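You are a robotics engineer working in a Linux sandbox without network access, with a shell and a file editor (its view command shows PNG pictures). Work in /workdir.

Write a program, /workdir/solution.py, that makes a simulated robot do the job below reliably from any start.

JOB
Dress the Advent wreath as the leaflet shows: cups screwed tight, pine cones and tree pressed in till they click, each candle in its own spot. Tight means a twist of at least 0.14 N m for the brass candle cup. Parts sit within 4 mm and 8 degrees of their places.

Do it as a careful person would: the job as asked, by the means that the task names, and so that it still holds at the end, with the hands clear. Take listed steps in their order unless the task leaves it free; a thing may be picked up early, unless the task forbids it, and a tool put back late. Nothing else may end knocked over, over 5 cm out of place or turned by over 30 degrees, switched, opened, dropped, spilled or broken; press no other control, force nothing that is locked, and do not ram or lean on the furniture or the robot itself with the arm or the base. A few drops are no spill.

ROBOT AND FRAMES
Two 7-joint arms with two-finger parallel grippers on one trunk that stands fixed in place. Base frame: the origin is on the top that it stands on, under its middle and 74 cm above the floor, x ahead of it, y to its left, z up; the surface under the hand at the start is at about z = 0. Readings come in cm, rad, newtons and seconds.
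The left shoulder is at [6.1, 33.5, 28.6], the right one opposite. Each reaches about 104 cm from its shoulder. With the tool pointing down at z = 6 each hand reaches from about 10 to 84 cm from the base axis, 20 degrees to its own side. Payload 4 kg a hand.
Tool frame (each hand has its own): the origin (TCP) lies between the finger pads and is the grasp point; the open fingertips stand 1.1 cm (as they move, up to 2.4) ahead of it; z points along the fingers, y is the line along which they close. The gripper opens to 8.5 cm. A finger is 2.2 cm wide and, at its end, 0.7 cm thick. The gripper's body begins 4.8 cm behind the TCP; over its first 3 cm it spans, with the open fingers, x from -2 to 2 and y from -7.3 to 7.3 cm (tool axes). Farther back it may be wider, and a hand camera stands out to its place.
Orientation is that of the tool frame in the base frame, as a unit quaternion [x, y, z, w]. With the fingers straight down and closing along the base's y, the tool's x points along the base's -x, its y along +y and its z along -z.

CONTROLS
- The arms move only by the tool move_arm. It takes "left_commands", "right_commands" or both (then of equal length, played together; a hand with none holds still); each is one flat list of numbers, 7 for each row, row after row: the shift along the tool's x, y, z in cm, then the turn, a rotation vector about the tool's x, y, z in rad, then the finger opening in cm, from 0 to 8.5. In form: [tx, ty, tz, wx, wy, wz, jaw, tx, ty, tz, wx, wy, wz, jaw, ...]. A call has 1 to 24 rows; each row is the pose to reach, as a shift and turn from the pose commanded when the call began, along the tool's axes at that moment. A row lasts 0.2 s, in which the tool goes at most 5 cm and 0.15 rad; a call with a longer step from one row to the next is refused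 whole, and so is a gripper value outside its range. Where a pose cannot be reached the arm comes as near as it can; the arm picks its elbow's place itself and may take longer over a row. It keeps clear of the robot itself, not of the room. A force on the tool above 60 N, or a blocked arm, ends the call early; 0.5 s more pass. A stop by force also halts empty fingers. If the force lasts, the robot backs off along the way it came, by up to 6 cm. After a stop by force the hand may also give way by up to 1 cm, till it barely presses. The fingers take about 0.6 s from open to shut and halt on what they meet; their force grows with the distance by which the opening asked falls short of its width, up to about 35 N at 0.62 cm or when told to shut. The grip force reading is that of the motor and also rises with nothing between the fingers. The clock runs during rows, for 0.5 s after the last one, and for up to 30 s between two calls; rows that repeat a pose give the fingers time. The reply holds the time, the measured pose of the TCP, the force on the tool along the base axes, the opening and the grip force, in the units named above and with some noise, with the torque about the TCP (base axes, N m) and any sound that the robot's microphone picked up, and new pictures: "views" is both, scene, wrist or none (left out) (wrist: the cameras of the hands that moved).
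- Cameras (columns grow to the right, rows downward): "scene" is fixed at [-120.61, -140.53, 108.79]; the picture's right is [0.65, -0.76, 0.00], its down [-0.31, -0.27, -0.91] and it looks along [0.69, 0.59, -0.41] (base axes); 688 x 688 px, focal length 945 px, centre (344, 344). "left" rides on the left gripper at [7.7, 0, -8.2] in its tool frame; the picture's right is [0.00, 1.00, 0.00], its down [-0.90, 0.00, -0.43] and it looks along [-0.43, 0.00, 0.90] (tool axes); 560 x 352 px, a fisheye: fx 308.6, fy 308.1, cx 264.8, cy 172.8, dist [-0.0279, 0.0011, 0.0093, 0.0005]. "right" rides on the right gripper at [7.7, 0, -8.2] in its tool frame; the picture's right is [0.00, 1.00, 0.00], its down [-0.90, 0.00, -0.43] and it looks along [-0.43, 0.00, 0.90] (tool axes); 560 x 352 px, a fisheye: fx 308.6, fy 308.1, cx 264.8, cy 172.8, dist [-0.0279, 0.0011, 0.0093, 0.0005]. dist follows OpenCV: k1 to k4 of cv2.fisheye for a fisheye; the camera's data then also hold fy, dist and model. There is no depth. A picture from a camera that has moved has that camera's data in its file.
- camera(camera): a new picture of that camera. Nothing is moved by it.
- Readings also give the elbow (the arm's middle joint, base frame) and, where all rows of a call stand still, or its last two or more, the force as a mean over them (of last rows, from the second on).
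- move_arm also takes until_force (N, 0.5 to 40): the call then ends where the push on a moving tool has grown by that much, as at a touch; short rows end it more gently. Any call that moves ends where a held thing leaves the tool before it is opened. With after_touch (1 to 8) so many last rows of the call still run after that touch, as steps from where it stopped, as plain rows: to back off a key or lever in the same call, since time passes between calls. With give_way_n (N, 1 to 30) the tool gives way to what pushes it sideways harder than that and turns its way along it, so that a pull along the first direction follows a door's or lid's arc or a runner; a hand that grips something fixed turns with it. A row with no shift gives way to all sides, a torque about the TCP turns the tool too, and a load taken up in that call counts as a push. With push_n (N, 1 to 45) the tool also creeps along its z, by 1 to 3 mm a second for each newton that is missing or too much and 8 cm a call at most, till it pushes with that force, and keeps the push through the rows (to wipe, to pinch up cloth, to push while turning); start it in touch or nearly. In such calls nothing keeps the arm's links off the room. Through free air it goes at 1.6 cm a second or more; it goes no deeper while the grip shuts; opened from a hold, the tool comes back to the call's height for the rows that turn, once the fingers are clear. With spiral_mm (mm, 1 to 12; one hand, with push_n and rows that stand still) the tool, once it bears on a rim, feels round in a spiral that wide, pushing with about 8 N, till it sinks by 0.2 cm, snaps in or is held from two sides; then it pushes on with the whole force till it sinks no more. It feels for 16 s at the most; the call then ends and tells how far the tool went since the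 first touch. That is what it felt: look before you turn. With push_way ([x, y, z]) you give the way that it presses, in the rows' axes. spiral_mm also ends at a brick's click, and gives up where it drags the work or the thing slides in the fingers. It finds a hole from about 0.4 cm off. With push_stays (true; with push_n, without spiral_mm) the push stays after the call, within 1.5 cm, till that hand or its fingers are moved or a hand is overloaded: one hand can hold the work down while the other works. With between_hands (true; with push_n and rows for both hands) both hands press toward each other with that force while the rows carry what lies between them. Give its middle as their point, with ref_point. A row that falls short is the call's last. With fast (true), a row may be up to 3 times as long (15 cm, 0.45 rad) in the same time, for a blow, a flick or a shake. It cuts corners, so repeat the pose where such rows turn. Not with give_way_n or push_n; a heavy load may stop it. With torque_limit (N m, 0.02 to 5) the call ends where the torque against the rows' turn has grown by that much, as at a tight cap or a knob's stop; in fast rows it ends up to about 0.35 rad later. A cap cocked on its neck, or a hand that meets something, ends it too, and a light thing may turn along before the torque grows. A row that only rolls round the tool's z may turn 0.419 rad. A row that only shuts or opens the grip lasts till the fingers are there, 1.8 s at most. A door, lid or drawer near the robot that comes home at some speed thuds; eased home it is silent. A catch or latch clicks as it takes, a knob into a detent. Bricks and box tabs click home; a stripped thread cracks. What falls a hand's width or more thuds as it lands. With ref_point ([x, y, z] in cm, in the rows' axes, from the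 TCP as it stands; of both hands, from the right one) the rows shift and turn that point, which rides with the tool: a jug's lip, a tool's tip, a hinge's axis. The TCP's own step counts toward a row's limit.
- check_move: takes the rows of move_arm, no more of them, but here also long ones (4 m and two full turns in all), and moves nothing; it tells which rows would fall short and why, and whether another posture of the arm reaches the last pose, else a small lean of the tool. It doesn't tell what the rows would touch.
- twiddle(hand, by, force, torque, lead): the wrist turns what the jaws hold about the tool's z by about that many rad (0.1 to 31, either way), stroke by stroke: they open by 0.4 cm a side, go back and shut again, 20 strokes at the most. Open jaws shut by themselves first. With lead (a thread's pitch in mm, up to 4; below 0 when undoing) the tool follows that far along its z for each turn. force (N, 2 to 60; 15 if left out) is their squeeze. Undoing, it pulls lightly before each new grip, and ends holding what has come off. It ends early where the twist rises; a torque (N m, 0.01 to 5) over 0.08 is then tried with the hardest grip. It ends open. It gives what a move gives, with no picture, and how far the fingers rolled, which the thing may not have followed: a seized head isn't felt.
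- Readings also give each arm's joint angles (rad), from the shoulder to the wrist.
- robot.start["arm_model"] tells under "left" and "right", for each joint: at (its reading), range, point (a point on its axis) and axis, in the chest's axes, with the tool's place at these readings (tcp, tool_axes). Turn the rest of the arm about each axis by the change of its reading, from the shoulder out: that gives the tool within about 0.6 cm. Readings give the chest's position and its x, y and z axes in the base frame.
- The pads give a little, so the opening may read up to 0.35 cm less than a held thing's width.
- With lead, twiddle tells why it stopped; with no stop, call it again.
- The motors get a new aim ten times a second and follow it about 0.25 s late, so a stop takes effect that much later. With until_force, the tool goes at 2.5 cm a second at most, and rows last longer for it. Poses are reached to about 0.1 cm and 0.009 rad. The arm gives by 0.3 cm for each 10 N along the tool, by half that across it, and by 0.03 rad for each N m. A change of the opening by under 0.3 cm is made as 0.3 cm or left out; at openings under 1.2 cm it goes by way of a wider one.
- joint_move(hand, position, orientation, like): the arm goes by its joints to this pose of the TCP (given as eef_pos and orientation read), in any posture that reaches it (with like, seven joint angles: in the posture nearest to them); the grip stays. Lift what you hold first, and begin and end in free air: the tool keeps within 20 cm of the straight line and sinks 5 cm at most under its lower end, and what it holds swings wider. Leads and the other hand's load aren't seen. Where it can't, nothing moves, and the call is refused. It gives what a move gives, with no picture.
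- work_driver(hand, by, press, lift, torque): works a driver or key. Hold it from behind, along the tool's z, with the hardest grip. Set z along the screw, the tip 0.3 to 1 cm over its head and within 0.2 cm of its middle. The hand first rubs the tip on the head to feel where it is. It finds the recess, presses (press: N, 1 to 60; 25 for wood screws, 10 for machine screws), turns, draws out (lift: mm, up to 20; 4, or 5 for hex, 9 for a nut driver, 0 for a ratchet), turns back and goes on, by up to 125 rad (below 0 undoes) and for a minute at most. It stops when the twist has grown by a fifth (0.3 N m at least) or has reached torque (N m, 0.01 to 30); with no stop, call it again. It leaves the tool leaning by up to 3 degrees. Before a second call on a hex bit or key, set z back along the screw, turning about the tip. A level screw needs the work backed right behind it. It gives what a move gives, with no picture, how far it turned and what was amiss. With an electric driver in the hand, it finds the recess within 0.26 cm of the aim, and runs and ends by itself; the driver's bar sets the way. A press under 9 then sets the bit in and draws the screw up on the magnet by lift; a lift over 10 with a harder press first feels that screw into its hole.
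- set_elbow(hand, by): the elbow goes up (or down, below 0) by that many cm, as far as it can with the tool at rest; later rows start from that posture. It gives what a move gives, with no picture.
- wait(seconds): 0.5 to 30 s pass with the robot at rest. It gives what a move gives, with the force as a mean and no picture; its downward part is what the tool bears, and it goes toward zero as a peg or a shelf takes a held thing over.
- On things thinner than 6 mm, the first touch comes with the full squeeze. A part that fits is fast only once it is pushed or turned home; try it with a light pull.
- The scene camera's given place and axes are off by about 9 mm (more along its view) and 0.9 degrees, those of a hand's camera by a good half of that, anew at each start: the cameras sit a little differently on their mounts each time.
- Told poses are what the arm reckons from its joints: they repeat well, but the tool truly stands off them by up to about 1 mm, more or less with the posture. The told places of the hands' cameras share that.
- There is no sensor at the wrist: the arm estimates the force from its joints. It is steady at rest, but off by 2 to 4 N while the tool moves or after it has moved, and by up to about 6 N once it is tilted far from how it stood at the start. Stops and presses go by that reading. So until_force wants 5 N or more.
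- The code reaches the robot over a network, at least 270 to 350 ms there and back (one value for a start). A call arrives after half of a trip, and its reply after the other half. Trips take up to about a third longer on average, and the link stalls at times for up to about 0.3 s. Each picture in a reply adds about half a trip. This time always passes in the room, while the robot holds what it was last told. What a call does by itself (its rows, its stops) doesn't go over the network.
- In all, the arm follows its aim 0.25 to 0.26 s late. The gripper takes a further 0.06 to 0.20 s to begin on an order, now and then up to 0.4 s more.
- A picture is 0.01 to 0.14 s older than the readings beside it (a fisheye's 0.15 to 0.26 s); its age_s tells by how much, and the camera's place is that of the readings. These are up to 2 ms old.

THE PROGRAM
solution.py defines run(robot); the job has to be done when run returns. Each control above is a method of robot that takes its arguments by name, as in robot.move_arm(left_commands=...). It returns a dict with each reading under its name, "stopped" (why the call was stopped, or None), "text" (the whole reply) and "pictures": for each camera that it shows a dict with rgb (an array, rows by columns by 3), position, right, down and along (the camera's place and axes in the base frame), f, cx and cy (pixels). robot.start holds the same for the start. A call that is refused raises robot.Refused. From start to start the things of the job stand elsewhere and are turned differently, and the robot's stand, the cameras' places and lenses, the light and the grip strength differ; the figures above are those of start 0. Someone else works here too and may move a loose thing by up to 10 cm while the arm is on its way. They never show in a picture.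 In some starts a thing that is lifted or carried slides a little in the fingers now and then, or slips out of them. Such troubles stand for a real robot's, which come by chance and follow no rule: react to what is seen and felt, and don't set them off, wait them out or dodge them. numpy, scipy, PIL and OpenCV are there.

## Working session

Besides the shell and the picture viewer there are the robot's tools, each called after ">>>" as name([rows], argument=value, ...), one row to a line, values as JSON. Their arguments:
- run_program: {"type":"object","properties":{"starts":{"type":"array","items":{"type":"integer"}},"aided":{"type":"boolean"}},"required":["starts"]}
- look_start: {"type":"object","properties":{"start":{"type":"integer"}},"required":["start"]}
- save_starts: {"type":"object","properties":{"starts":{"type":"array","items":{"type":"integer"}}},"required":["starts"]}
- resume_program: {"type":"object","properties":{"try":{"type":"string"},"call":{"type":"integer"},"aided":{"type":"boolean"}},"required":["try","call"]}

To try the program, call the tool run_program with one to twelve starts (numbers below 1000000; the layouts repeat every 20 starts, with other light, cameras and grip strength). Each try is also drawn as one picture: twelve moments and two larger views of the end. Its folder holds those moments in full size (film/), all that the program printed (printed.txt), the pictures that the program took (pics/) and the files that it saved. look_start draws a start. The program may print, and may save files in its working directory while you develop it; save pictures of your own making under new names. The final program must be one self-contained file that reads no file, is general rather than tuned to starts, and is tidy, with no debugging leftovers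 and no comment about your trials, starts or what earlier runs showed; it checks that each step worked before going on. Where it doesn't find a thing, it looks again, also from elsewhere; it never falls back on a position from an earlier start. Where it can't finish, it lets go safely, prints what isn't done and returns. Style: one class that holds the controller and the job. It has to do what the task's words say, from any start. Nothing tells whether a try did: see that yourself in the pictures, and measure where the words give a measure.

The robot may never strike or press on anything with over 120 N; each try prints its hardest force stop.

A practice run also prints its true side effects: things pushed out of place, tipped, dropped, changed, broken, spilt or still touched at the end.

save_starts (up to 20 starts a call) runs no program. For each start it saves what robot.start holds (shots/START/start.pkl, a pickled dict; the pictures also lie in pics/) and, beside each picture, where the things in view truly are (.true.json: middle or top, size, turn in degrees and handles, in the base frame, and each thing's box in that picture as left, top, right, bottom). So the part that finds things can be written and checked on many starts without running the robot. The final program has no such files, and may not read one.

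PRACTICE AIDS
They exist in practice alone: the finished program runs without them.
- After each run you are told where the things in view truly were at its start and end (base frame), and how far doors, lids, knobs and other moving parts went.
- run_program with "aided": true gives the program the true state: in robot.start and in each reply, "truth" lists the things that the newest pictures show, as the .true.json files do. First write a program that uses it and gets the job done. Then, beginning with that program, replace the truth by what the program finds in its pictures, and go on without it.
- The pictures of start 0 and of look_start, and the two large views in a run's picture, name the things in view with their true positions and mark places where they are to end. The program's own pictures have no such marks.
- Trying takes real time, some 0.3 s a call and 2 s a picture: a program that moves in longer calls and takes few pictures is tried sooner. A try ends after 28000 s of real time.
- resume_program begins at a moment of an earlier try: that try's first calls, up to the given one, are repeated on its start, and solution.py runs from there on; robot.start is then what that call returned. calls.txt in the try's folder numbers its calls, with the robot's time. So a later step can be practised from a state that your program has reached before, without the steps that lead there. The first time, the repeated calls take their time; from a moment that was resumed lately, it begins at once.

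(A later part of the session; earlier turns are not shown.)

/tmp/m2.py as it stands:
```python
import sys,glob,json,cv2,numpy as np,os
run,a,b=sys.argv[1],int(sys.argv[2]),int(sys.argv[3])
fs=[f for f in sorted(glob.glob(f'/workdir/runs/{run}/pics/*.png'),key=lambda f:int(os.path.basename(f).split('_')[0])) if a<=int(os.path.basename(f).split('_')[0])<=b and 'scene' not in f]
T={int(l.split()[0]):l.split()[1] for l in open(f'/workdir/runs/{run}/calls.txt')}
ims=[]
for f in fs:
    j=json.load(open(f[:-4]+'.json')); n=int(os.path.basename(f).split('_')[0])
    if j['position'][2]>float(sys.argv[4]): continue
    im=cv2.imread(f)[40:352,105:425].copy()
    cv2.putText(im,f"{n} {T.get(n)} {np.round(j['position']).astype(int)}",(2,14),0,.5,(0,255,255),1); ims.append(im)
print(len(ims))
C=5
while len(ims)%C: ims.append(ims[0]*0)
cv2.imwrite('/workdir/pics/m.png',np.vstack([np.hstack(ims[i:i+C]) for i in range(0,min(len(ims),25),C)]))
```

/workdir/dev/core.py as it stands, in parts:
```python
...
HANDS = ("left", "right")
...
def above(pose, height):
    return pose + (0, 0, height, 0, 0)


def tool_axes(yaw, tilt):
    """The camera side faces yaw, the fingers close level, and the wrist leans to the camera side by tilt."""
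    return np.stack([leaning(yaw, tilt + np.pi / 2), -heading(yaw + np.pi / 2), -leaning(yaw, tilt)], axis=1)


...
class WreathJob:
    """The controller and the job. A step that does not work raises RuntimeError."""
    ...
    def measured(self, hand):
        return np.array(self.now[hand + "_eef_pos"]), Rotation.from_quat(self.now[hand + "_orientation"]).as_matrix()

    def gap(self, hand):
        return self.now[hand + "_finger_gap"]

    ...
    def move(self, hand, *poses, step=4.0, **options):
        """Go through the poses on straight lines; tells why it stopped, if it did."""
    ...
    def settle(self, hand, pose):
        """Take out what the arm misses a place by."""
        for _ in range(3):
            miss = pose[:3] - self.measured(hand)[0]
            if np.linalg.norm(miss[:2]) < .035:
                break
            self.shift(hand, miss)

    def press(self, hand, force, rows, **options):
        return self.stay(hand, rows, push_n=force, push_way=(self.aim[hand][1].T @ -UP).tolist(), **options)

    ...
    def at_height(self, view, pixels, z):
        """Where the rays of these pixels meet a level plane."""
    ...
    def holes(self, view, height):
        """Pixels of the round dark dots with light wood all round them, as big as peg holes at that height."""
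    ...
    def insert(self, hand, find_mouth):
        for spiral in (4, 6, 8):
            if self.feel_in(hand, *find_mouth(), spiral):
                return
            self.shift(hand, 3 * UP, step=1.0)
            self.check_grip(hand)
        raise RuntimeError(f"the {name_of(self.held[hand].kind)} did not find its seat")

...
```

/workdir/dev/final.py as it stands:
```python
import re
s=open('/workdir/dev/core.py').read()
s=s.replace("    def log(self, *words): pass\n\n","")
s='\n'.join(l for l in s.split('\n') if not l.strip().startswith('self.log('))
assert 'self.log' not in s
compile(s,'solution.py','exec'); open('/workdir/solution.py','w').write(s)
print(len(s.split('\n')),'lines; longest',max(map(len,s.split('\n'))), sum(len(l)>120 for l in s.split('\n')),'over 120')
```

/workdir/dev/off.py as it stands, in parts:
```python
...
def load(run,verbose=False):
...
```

View /workdir/pics/m.png

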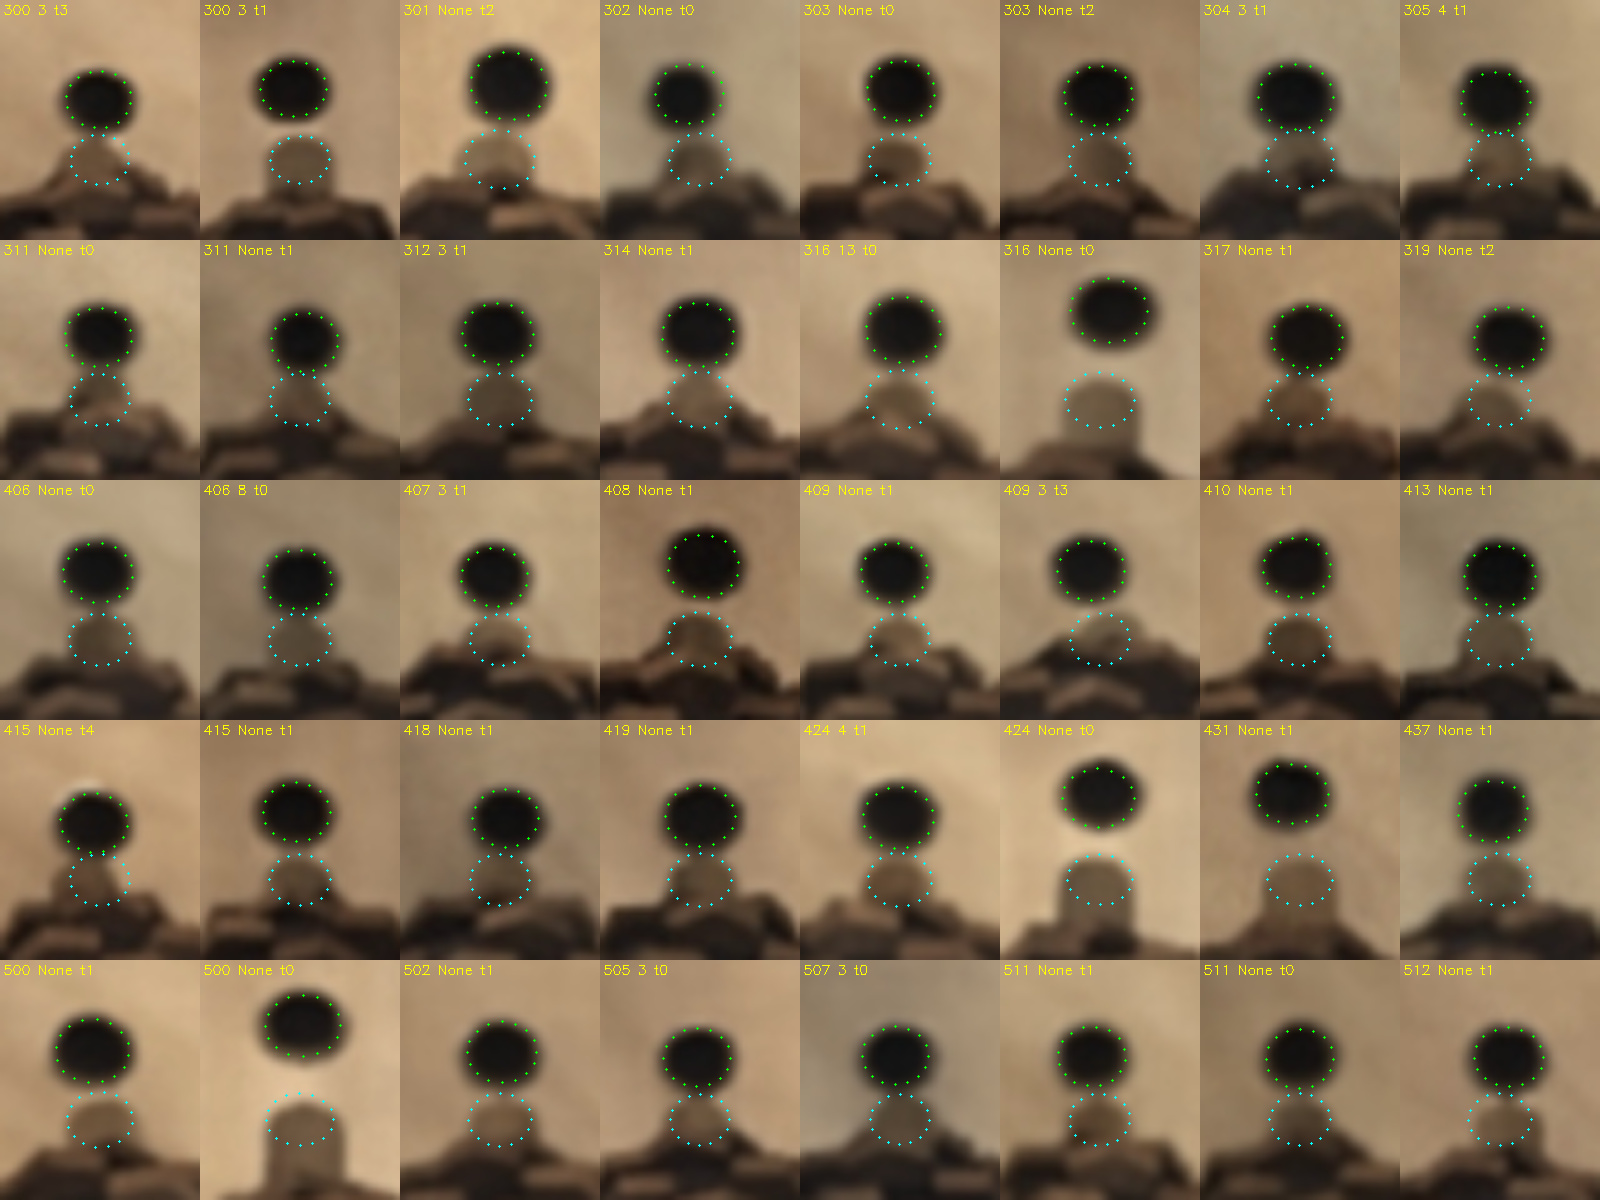

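```bash
cd /workdir && cat > /tmp/k4.py <<'E'
import sys,re; sys.path.insert(0,'/workdir/dev')
from off import *
D=pickle.load(open('/tmp/pegs.pkl','rb')); J,_=load('029_start300')
R=[]
for d in D:
    J.mount=d.mount; v=d.v; place,axes=v.tool; ih=v.held[v.hand][1][0]
    yaw=np.arctan2(axes[0,1],-axes[1,1]); B=tool_axes(yaw,0)
    px=J.holes(v,d.mouth[2]); P=J.at_height(v,px,d.mouth[2])-d.mouth if len(px) else np.zeros((0,3))
    P=P[np.linalg.norm(P,axis=1)<.6]
    px=J.holes(d.prev,d.mouth[2]); Q=J.at_height(d.prev,px,d.mouth[2])-d.mouth if len(px) else np.zeros((0,3))
    Q=Q[np.linalg.norm(Q,axis=1)<.6]
    if d.spiral is not None:
        e=(d.end+axes@ih-d.mouth)@B; t=(d.touch-d.mouth)@B
        print(d.run,d.kind,v.hand,d.step[1],'spiral',d.spiral,'touch',t,'F',np.array(d.force)@B,'end',e,'F',np.array(d.endforce)@B,'hole(prev)',(Q@B)[:,:2].ravel(),'err',d.err[:2])
        R.append(np.r_[t,e])
print(np.median(R,axis=0),np.std(R,axis=0), len(R), len(D))
E
python3 /tmp/k4.py
```

```text
300 cone right 90 spiral 3 touch [-0.03  0.05  0.24] F [-0.39  0.47 -0.1 ] end [-0.03 -0.03  1.3 ] F [ 0.59  1.38 -2.5 ] hole(prev) [-0.    0.01] err [0.08, 0.01]
300 cone right 180 spiral 7 touch [-0.05 -0.05  0.23] F [ 0.99 -0.42  0.4 ] end [ 0.01 -0.06  1.42] F [ 0.57  0.14 -0.7 ] hole(prev) [-0.   -0.01] err [0.1, 0.0]
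300 cone right 0 spiral 12 touch [0.03 0.01 0.26] F [-0.85  1.42  0.8 ] end [-0.28  0.47  1.47] F [ 0.92 -0.07 -0.1 ] hole(prev) [0. 0.] err [0.03, -0.04]
300 cone right 270 spiral 3 touch [-0.02 -0.05  0.25] F [-0.6  0.7  0.6] end [-0.04  0.02  1.41] F [-0.2  2.4 -0.3] hole(prev) [-0.01  0.01] err [0.1, 0.02]
303 cone right 0 spiral 4 touch [-0.04 -0.04  0.05] F [1.91 1.62 1.6 ] end [ 0.11 -0.1   1.41] F [ 4.74  1.2  -0.2 ] hole(prev) [] err [0.05, 0.02]
304 cone right 90 spiral 6 touch [ 0.08 -0.04  0.13] F [ 2.25 -0.89  2.1 ] end [-0.04 -0.07  1.42] F [ 3.09  0.06 -0.4 ] hole(prev) [-0.   -0.01] err [0.15, 0.08]
304 cone right 180 spiral 5 touch [ 0.07 -0.04  0.16] F [ 2.54 -0.58  0.9 ] end [-0.05 -0.08  1.43] F [ 4.38 -1.43 -0.8 ] hole(prev) [0. 0.] err [0.1, 0.1]
304 cone right 0 spiral 3 touch [-0.02 -0.01  0.24] F [ 4.38 -0.15  0.4 ] end [-0.05 -0.06  1.43] F [ 2.55 -0.14  0.7 ] hole(prev) [-0. -0.] err [0.1, 0.1]
304 cone right 270 spiral 3 touch [ 0.02 -0.04  0.24] F [ 2.72  2.48 -0.3 ] end [0.02 0.   1.44] F [ 2.01  0.79 -1.8 ] hole(prev) [0. 0.] err [0.05, 0.13]
305 cone right 90 spiral 3 touch [ 0.06 -0.04  0.18] F [-1.41  0.71 -1.7 ] end [-0.03 -0.07  1.49] F [ 0.57  0.85 -1.4 ] hole(prev) [-0.01 -0.  ] err [0.06, -0.01]
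305 cone right 180 spiral 4 touch [0.06 0.03 0.15] F [-0.34  1.77 -1.1 ] end [-0.02 -0.01  1.45] F [-1.2   0.64 -2.4 ] hole(prev) [-0.   -0.01] err [0.01, 0.02]
312 cone right 90 spiral 3 touch [ 0.03 -0.06  0.2 ] F [ 0.17  0.1  -0.8 ] end [ 0.01 -0.06  1.47] F [ 1.71 -0.17  0.1 ] hole(prev) [ 0. -0.] err [-0.0, 0.04]
312 cone right 0 spiral 3 touch [-0.01 -0.02  0.16] F [ 0.21  0.07 -1.  ] end [-0.05 -0.05  1.45] F [ 1.48  0.5  -0.3 ] hole(prev) [-0.  0.] err [0.02, 0.01]
314 cone right 90 spiral 4 touch [0.08 0.01 0.17] F [ 0.78  0.22 -1.  ] end [-0.01 -0.01  1.49] F [ 1.27 -0.13 -1.3 ] hole(prev) [0. 0.] err [-0.01, -0.06]
314 cone right 0 spiral 4 touch [0.07 0.   0.15] F [-0.42 -0.43 -0.7 ] end [-0.04 -0.    1.49] F [ 0.92 -0.35 -0.6 ] hole(prev) [0.   0.01] err [0.06, 0.02]
316 cone right 90 spiral 13 touch [ 0.05 -0.01  0.23] F [ 1.12 -0.74  0.6 ] end [-0.05  0.25  1.4 ] F [ 2.47 -0.89 -0.2 ] hole(prev) [-0. -0.] err [0.04, -0.02]
317 cone right 180 spiral 4 touch [0.02 0.02 0.2 ] F [ 0.14 -1.27  0.  ] end [-0.05  0.05  1.38] F [ 1.13 -0.71 -0.1 ] hole(prev) [ 0. -0.] err [-0.03, -0.06]
317 cone right 270 spiral 4 touch [0.05 0.04 0.23] F [-1.1 -1.7  0.3] end [-0.05  0.05  1.45] F [ 1.5 -0.7  0.6] hole(prev) [0.   0.01] err [0.02, 0.01]
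319 cone right 90 spiral 2 touch [ 0.06 -0.02  0.22] F [ 0.21  0.07 -1.2 ] end [0.06 0.02 1.42] F [ 0.92  0.5  -1.  ] hole(prev) [-0. -0.] err [-0.09, 0.04]
319 cone right 270 spiral 3 touch [-0.01 -0.01  0.2 ] F [ 0.1  1.3 -1.4] end [-0.03  0.01  1.41] F [ 0.2  1.7 -2.3] hole(prev) [-0.    0.01] err [0.02, 0.04]
406 cone right 270 spiral 8 touch [ 0.01 -0.04  0.21] F [ 0.26  0.15 -1.5 ] end [-0.19  0.05  1.4 ] F [-0.07 -0.27 -2.5 ] hole(prev) [ 0. -0.] err [0.03, 0.04]
407 cone right 180 spiral 4 touch [0.01 0.06 0.24] F [-1.64 -2.61 -1.  ] end [-0.05 -0.03  1.43] F [-0.86 -1.69 -1.8 ] hole(prev) [ 0.01 -0.01] err [0.18, 0.08]
407 cone right 0 spiral 3 touch [0.07 0.05 0.2 ] F [-0.8  -0.58 -1.6 ] end [0.02 0.01 1.42] F [-0.24 -1.02 -1.6 ] hole(prev) [-0.01 -0.  ] err [0.14, 0.1]
408 cone right 90 spiral 6 touch [ 0.04 -0.04  0.07] F [ 1.    0.98 -0.8 ] end [-0.04  0.19  0.85] F [ 1.7  -0.01 -1.9 ] hole(prev) [-0.01  0.01] err [-0.02, -0.1]
408 cone right 0 spiral 4 touch [-0.08  0.04  0.29] F [ 0.07 -0.5  -1.1 ] end [-0.03 -0.01  1.54] F [-0.36 -0.64 -1.6 ] hole(prev) [ 0.01 -0.01] err [-0.03, -0.01]
409 cone right 180 spiral 3 touch [-0.02  0.01  0.24] F [-0.39  2.53 -1.5 ] end [0.01 0.03 1.41] F [ 0.13  1.43 -1.8 ] hole(prev) [-0.    0.01] err [0.07, -0.02]
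409 cone right 270 spiral 3 touch [-0.01 -0.08  0.25] F [ 0.2   1.49 -1.4 ] end [-0.1  -0.09  1.12] F [ 0.78 -0.63 -1.2 ] hole(prev) [-0.01  0.  ] err [0.11, 0.04]
410 cone right 90 spiral 3 touch [ 0.04 -0.01  0.17] F [ 0.27 -1.42 -1.2 ] end [ 0.   -0.    1.48] F [-0.51 -1.76 -2.2 ] hole(prev) [ 0. -0.] err [0.08, 0.04]
410 cone right 180 spiral 2 touch [ 0.08 -0.01  0.26] F [ 1.4   0.22 -0.7 ] end [ 0.01 -0.04  1.45] F [ 1.11  0.51 -2.6 ] hole(prev) [-0.01 -0.  ] err [-0.04, -0.05]
413 cone right 0 spiral 4 touch [-0.01  0.    0.21] F [0.99 0.56 0.1 ] end [-0.03 -0.01  1.44] F [-0.21  0.5  -0.2 ] hole(prev) [-0. -0.] err [0.11, -0.11]
413 cone right 270 spiral 5 touch [-0.02 -0.02  0.2 ] F [1.77 0.33 1.2 ] end [-0.05 -0.02  1.38] F [ 1.49 -1.57 -0.1 ] hole(prev) [ 0.01 -0.  ] err [0.09, -0.13]
415 cone right 0 spiral 4 touch [0.07 0.   0.19] F [ 0.4 -2.2 -0.9] end [0.11 0.01 1.47] F [-1.  -1.4 -2.1] hole(prev) [0.01 0.  ] err [-0.05, 0.03]
418 cone right 180 spiral 3 touch [ 0.12 -0.04  0.12] F [-0.78  0.35 -0.7 ] end [0.06 0.02 1.51] F [-0.07 -0.64 -0.8 ] hole(prev) [0.01 0.01] err [-0.07, -0.05]
419 cone right 270 spiral 3 touch [-0.   -0.04  0.26] F [ 1.3 -0.3  1.8] end [0.   0.01 1.49] F [-0.4  0.3  0.6] hole(prev) [0. 0.] err [0.05, -0.02]
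424 cone right 90 spiral 4 touch [ 0.06 -0.    0.24] F [ 0.25 -0.43 -0.5 ] end [0.05 0.04 1.4 ] F [ 1.12  0.06 -2.2 ] hole(prev) [0.01 0.  ] err [0.0, -0.07]
431 cone right 270 spiral 3 touch [-0.05 -0.04  0.23] F [ 0.84  1.84 -2.1 ] end [ 0.04 -0.06  1.41] F [-0.42 -0.57  0.1 ] hole(prev) [0. 0.] err [0.02, 0.04]
500 cone right 90 spiral 4 touch [0.01 0.05 0.11] F [-0.91 -1.78 -0.3 ] end [0.02 0.03 1.39] F [-0.57 -1.98 -0.8 ] hole(prev) [] err [-0.0, -0.05]
500 cone right 180 spiral 3 touch [-0.04 -0.01  0.21] F [-0.07 -0.35  1.3 ] end [-0.03 -0.02  1.43] F [-0.35  0.35 -1.2 ] hole(prev) [-0.  0.] err [-0.0, -0.01]
500 cone right 0 spiral 3 touch [0.02 0.01 0.17] F [-0.07  0.07 -2.  ] end [-0.02 -0.05  1.45] F [-0.42 -1.7  -0.7 ] hole(prev) [-0.01 -0.  ] err [0.06, 0.07]
502 cone left 270 spiral 4 touch [-0.01  0.05  0.44] F [ 0.01  1.41 -0.6 ] end [0.18 0.07 1.52] F [-0.7   1.98 -1.1 ] hole(prev) [0.12 0.05] err [-0.07, -0.05]
502 cone right 270 spiral 3 touch [-0.   -0.04  0.27] F [-0.3 -1.2 -1.7] end [-0.01 -0.02  1.39] F [ 0.6 -2.3 -2.9] hole(prev) [-0.  0.] err [-0.01, 0.0]
505 tree right None spiral 10 touch [-0.01 -0.05  0.12] F [0.95 2.33 1.1 ] end [-0.38 -0.02  1.36] F [-0.01  1.46  0.6 ] hole(prev) [] err [0.15, 0.1]
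505 cone right 180 spiral 3 touch [-0.03  0.03  0.24] F [-0.35  1.2  -0.6 ] end [-0.03  0.03  1.41] F [ 0.21  0.78 -0.7 ] hole(prev) [0.   0.01] err [0.08, 0.07]
505 cone right 0 spiral 5 touch [ 0.06  0.03 -0.02] F [-1.71  1.97 -0.7 ] end [-0.05  0.09  1.2 ] F [0.7  0.43 3.3 ] hole(prev) [-0.    0.01] err [0.12, 0.02]
507 cone right 180 spiral 3 touch [ 0.02 -0.08  0.14] F [-0.78  2.05 -1.6 ] end [-0.08 -0.02  1.45] F [ 0.07  2.47 -1.7 ] hole(prev) [-0.01  0.  ] err [0.14, 0.01]
511 tree right None spiral 19 touch [-0.05 -0.01  0.32] F [-4.79  0.89  0.7 ] end [-0.35  0.01  1.58] F [ 0.02  7.7  -5.2 ] hole(prev) [-0.01 -0.01] err [0.12, -0.02]
512 cone right 90 spiral 5 touch [0.02 0.03 0.21] F [ 0.51 -0.28 -1.1 ] end [-0.01 -0.03  1.47] F [ 0.05 -0.09 -3.6 ] hole(prev) [ 0. -0.] err [0.15, -0.01]
512 cone right 180 spiral 3 touch [0.01 0.03 0.24] F [ 0.78  0.35 -2.3 ] end [-0.04 -0.07  1.41] F [ 1.84  0.84 -3.5 ] hole(prev) [-0.    0.01] err [0.1, -0.01]
514 cone right 90 spiral 3 touch [0.02 0.   0.18] F [ 0.74 -0.5  -0.3 ] end [-0.    0.02  1.39] F [-0.11  0.4  -0.9 ] hole(prev) [0. 0.] err [0.16, 0.02]
514 cone left 0 spiral 9 touch [ 0.01 -0.04 -0.1 ] F [ 2.33 -2.19 -1.3 ] end [-0.27 -0.25  0.58] F [ 1.34 -2.47 -1.4 ] hole(prev) [] err [-0.11, 0.04]
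514 cone left 0 spiral 10 touch [-0.06 -0.01 -0.02] F [ 1.42 -3.11 -1.4 ] end [-0.03  0.36  0.56] F [-0.7  -2.41 -0.1 ] hole(prev) [] err [-0.08, 0.04]
514 cone left 0 spiral 5 touch [-0.06 -0.01  0.  ] F [ 0.57 -1.84 -1.1 ] end [-0.24  0.25  0.72] F [ 1.42 -2.68 -1.3 ] hole(prev) [] err [0.04, -0.04]
514 cone right 0 spiral 3 touch [ 0.02 -0.04  0.21] F [ 0.49  0.64 -0.8 ] end [-0.   -0.03  1.4 ] F [ 0.92  0.64 -0.5 ] hole(prev) [0.01 0.  ] err [0.12, 0.04]
516 cone left 180 spiral 4 touch [-0.07 -0.04  0.11] F [-5.31 -2.02  2.8 ] end [-0.05  0.05  1.37] F [-1.56 -1.55  1.2 ] hole(prev) [] err [-0.09, -0.01]
517 cone right 90 spiral 4 touch [-0.01 -0.04  0.13] F [0.51 1.33 0.5 ] end [-0.06  0.    1.49] F [2.47 0.72 0.3 ] hole(prev) [0.   0.02] err [0.04, 0.08]
517 cone right 180 spiral 13 touch [ 0.06 -0.04  0.23] F [-0.56  0.85  0.2 ] end [-0.45  0.21  1.53] F [ 1.56  2.12 -0.3 ] hole(prev) [0.   0.01] err [0.05, 0.08]
517 cone right 270 spiral 6 touch [-0.05  0.01  0.13] F [ 2.01  0.69 -2.9 ] end [-0.16  0.16  1.46] F [-1.25  0.03 -2.8 ] hole(prev) [] err [0.11, 0.02]
517 cone right 270 spiral 5 touch [-0.02 -0.07  0.15] F [-1.17  0.83 -0.6 ] end [-0.1   0.03  1.49] F [-0.76  1.52 -0.4 ] hole(prev) [0. 0.] err [0.11, 0.03]
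518 tree right None spiral 7 touch [-0.03 -0.05  0.22] F [ 0.19  1.5  -0.6 ] end [ 0.04 -0.09  1.49] F [-0.36  2.16  0.4 ] hole(prev) [] err [0.15, 0.0]
518 cone right 180 spiral 4 touch [-0.03  0.01  0.22] F [ 1.14  1.98 -0.5 ] end [0.05 0.06 1.12] F [ 1.21  1.76 -1.9 ] hole(prev) [0.   0.01] err [-0.01, -0.04]
518 cone right 0 spiral 3 touch [0.07 0.   0.2 ] F [ 1.34  1.35 -1.4 ] end [ 0.03 -0.05  1.47] F [-0.22  1.63 -2.6 ] hole(prev) [-0.  0.] err [-0.05, -0.02]
518 cone right 270 spiral 7 touch [0.04 0.05 0.01] F [ 0.99 -1.7   0.5 ] end [-0.22 -0.16  1.52] F [ 2.76 -1.63  0.5 ] hole(prev) [] err [0.0, 0.08]
[ 0.01 -0.01  0.2  -0.03 -0.    1.43] [0.04 0.03 0.09 0.11 0.11 0.2 ] 62 183
```

```bash
cd /workdir && cat > dev/tap.py <<'E'


np.set_printoptions(precision=2, suppress=True, linewidth=200)
def run(robot):
    J = WreathJob.__new__(WreathJob); hand = 'right'
    import pickle
    st = dict(robot.start)
    J.robot = robot; J.now = robot.wait(seconds=.5); J.heard = ''
    J.jaw = {'left': 8.5, 'right': 0.}; J.aim = {h: J.measured(h) for h in HANDS}; J.held = {h: None for h in HANDS}
    J.arm = {h: SimpleNamespace(shoulder=np.array([6.1, s * 33.5, 28.58]), links=np.array([42.08, 31.43, 30.95]), side=s) for h, s in zip(HANDS, (1, -1))}
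    base = above(J.pose(hand), -1.3); B = tool_axes(base[3], 0)
    def tilt():
        r = robot.camera(camera=hand); p = J.measured(hand)[0]
        t = min((t for t in r['truth'] if t['name'] == 'pine cone'), key=lambda t: np.linalg.norm(t['centre'] - p))
        w = [t['centre'] for t in r['truth'] if t['name'] == 'fir wreath']
        return t['tilt'], (t['centre'] - p) @ B, J.gap(hand), w
    def tap(x, y):
        pose = base + np.r_[B @ (x, y, 0), 0, 0]
        J.move(hand, above(pose, .5)); J.settle(hand, above(pose, .5))
        s = J.move(hand, above(J.pose(hand), -1.3), step=.15, until_force=6)
        return s, (J.measured(hand)[0] - base[:3]) @ B
    def up():
        J.move(hand, np.r_[J.pose(hand)[:2], base[2] + .5, base[3:]], step=.5)
    print(tilt())
    for x in (0, -.07, .07, -.14, .14, -.21, .21):
        out = []
        for y in (0, -.07, .07, -.14, .14):
            s, e = tap(x, y); out.append(f"{'..' if s else 'IN'} {e}"); up()
        print(x, *out, tilt(), J.heard)
    for mm, x, y in ((2, .15, 0), (2, -.15, 0), (2, 0, .15), (2, 0, -.15), (2, .4, 0), (2, 0, .4), (1.5, .4, 0), (4, .2, 0), (4, -.2, 0)):
        s, e = tap(x, y); t = J.now['clock']
        if s: J.press(hand, 8, 2, spiral_mm=mm)
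        print('spiral', mm, x, y, bool(s), e, round(J.now['clock'] - t), (J.measured(hand)[0] - base[:3]) @ B, J.now['stopped'], J.heard, [l for l in J.now['text'].split('\n') if 'spiral' in l or 'touch' in l])
        up(); print('    ', tilt())
E
./mk tap
```

```text
(no output)
```

>>> resume_program(try="032_start1000", call=344, aided=true)

```text
start 1000: the program ran to its end; ended at 1323 s after 255 calls; force stops 0; side effects: wreath cone1 is still touched; picture: runs/033_start1000/film.png
truly, at the start (base frame, cm): fir wreath middle [33.2, 7.0, 2.6], turned -92.0 degrees; cream advent candle middle [24.9, 29.8, 6.2], turned -83.0 degrees; green advent candle middle [23.9, 37.3, 5.5], turned -83.0 degrees; pink advent candle middle [32.8, 30.9, 4.7], turned -83.0 degrees; red advent candle middle [31.8, 38.3, 4.0], turned -83.0 degrees; brass candle cup middle [20.7, -20.2, 3.5], turned -80.0 degrees; brass candle cup middle [22.0, -27.6, 3.5], turned -80.0 degrees; brass candle cup middle [28.6, -18.8, 3.5], turned -80.0 degrees; brass candle cup middle [29.9, -26.2, 3.5], turned -80.0 degrees; pine cone middle [37.0, -17.4, 3.2], turned -80.0 degrees; pine cone middle [38.3, -24.7, 3.2], turned -80.0 degrees; pine cone middle [39.6, -32.1, 3.2], turned -80.0 degrees; pine cone middle [31.2, -33.6, 3.2], turned -80.0 degrees; white wooden tree middle [40.7, 35.9, 5.9], turned -83.0 degrees; second wreath parts board middle [31.5, -26.9, 1.3], turned -80.0 degrees; wreath leaflet middle [61.5, 34.5, 13.3], turned -90.0 degrees
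truly, at the end (base frame, cm): fir wreath middle [33.2, 6.9, 2.6], turned -92.0 degrees; cream advent candle middle [24.9, 29.8, 6.2], turned -83.0 degrees; green advent candle middle [23.9, 37.3, 5.5], turned -83.0 degrees; pink advent candle middle [32.8, 30.9, 4.7], turned -83.0 degrees; red advent candle middle [31.8, 38.3, 4.0], turned -83.0 degrees; brass candle cup middle [38.7, 1.6, 5.3], turned -35.0 degrees; brass candle cup middle [39.0, 11.8, 5.3], turned -33.0 degrees; brass candle cup middle [28.5, 2.0, 5.3], turned -78.0 degrees; brass candle cup middle [28.8, 12.1, 5.3], turned -32.0 degrees; pine cone middle [33.5, -0.3, 3.8], turned -140.0 degrees; pine cone middle [40.3, 6.0, 9.6], turned -120.0 degrees; pine cone middle [39.6, -32.2, 3.2], turned -80.0 degrees; pine cone middle [31.3, -33.6, 3.2], turned -80.0 degrees; white wooden tree middle [33.7, 6.9, 6.5], turned -125.0 degrees; first wreath parts board middle [33.2, 39.5, 0.9], turned -83.0 degrees; wreath leaflet middle [61.5, 34.5, 13.3], turned -90.0 degrees
[ 0.03 -0.03  0.19] IN [-0.04 -0.16  0.82] .. [0.   0.06 0.02] (8, array([-0.12, -0.05,  1.95]), 3.08, [[33.2, 6.9, 2.6]]) 
-0.07 .. [-0.08  0.06  0.02] .. [-0.01 -0.13  0.07] .. [-0.05  0.09  0.02] .. [-0.05 -0.13  0.08] .. [-0.1   0.11  0.01] (9, array([-0.06, -0.02,  1.79]), 3.08, [[33.2, 6.9, 2.6]]) 
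0.07 .. [ 0.07 -0.01  0.06] .. [ 0.03 -0.12  0.07] .. [0.13 0.01 0.06] .. [ 0.03 -0.13  0.09] .. [0.11 0.11 0.04] (9, array([-0.13, -0.08,  1.85]), 3.04, [[33.2, 6.9, 2.6]]) 
-0.14 .. [-0.05 -0.01  0.05] .. [-0.04 -0.13  0.09] .. [-0.13  0.09  0.01] .. [-0.16 -0.13  0.05] .. [-0.12  0.12  0.05] (9, array([-0.08, -0.01,  1.92]), 3.04, [[33.2, 6.9, 2.6]]) 
0.14 .. [ 0.08 -0.01  0.07] .. [ 0.19 -0.09  0.09] .. [0.16 0.05 0.08] .. [ 0.13 -0.15  0.11] .. [0.11 0.06 0.08] (9, array([-0.09, -0.04,  1.85]), 3.04, [[33.2, 6.9, 2.6]]) 
-0.21 .. [-0.25  0.03  0.04] .. [-0.16 -0.11  0.06] .. [-0.16  0.12  0.04] .. [-0.19 -0.13  0.07] .. [-0.28  0.17  0.04] (9, array([-0.12, -0.02,  1.89]), 3.04, [[33.2, 6.9, 2.6]]) 
0.21 .. [0.26 0.01 0.07] .. [ 0.25 -0.09  0.09] .. [0.28 0.08 0.06] .. [ 0.28 -0.09  0.07] .. [0.18 0.19 0.05] (9, array([-0.06, -0.05,  1.84]), 3.04, [[33.2, 6.9, 2.6]]) 
spiral 2 0.15 0 True [ 0.18 -0.01  0.07] 17 [ 0.18 -0.02  0.08] None  ['the right tool went since the first touch: [-0.01, 0.0, -0.01]']
     (9, array([-0.13,  0.03,  1.8 ]), 3.04, [[33.2, 6.9, 2.6]])
spiral 2 -0.15 0 False [-0.08  0.01  0.79] 0 [-0.08  0.01  0.79] None  []
     (14, array([-0.64,  0.02, -1.96]), 3.04, [[33.2, 6.9, 2.6]])
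spiral 2 0 0.15 False [0.   0.23 0.85] 0 [0.   0.23 0.85] None  []
     (14, array([-0.68,  0.02, -1.99]), 3.04, [[33.2, 6.9, 2.6]])
spiral 2 0 -0.15 False [-0.02 -0.15  0.76] 0 [-0.02 -0.15  0.76] None  []
     (14, array([-0.66,  0.07, -1.98]), 3.04, [[33.2, 6.9, 2.6]])
spiral 2 0.4 0 False [ 0.48 -0.06  0.73] 0 [ 0.48 -0.06  0.73] None  []
     (14, array([-0.64,  0.01, -2.03]), 3.04, [[33.2, 6.9, 2.6]])
spiral 2 0 0.4 False [-0.03  0.34  0.83] 0 [-0.03  0.34  0.83] None  []
     (14, array([-0.65,  0.02, -2.  ]), 3.04, [[33.2, 6.9, 2.6]])
spiral 1.5 0.4 0 False [ 0.44 -0.04  0.73] 0 [ 0.44 -0.04  0.73] None  []
     (14, array([-0.63, -0.  , -2.03]), 3.04, [[33.2, 6.9, 2.6]])
spiral 4 0.2 0 False [ 0.17 -0.    0.87] 0 [ 0.17 -0.    0.87] None  []
     (14, array([-0.68,  0.  , -2.03]), 3.04, [[33.2, 6.9, 2.6]])
spiral 4 -0.2 0 False [-0.17 -0.01  0.81] 0 [-0.17 -0.01  0.81] None  []
     (14, array([-0.71,  0.02, -1.97]), 3.04, [[33.2, 6.9, 2.6]])
```

```bash
cd /workdir && python3 dev/final.py; head -3 runs/033_start1000/printed.txt; grep -n -B1 -A14 "STEP ('cone', 180)" runs/029_start300/log.txt | cut -c1-150 | head -3; python3 /tmp/m2.py 033_start1000 0 999 40
```

```text
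1456 lines; longest 120 0 over 120
(4, array([-0.01,  0.02,  1.81]), 3.12, [[33.2, 6.9, 2.6]])
0 .. [0.04 0.01 0.14] IN [-0.   -0.18  0.82] .. [ 0.03 -0.03  0.19] IN [-0.04 -0.16  0.82] .. [0.   0.06 0.02] (8, array([-0.12, -0.05,  1.95]), 3.08, [[33.2, 6.9, 2.6]]) 
-0.07 .. [-0.08  0.06  0.02] .. [-0.01 -0.13  0.07] .. [-0.05  0.09  0.02] .. [-0.05 -0.13  0.08] .. [-0.1   0.11  0.01] (9, array([-0.06, -0.02,  1.79]), 3.08, [[33.2, 6.9, 2.6]]) 
274-[321 931] wreath 2 score 0.6 twist [-0.02  0.01  0.  ] holes [-0.02 -0.02 -0.  ] [33.79  6.96  3.11]
275:[321 931] STEP ('cone', 180)
276-[321 931] ways pick 1.9
18
```

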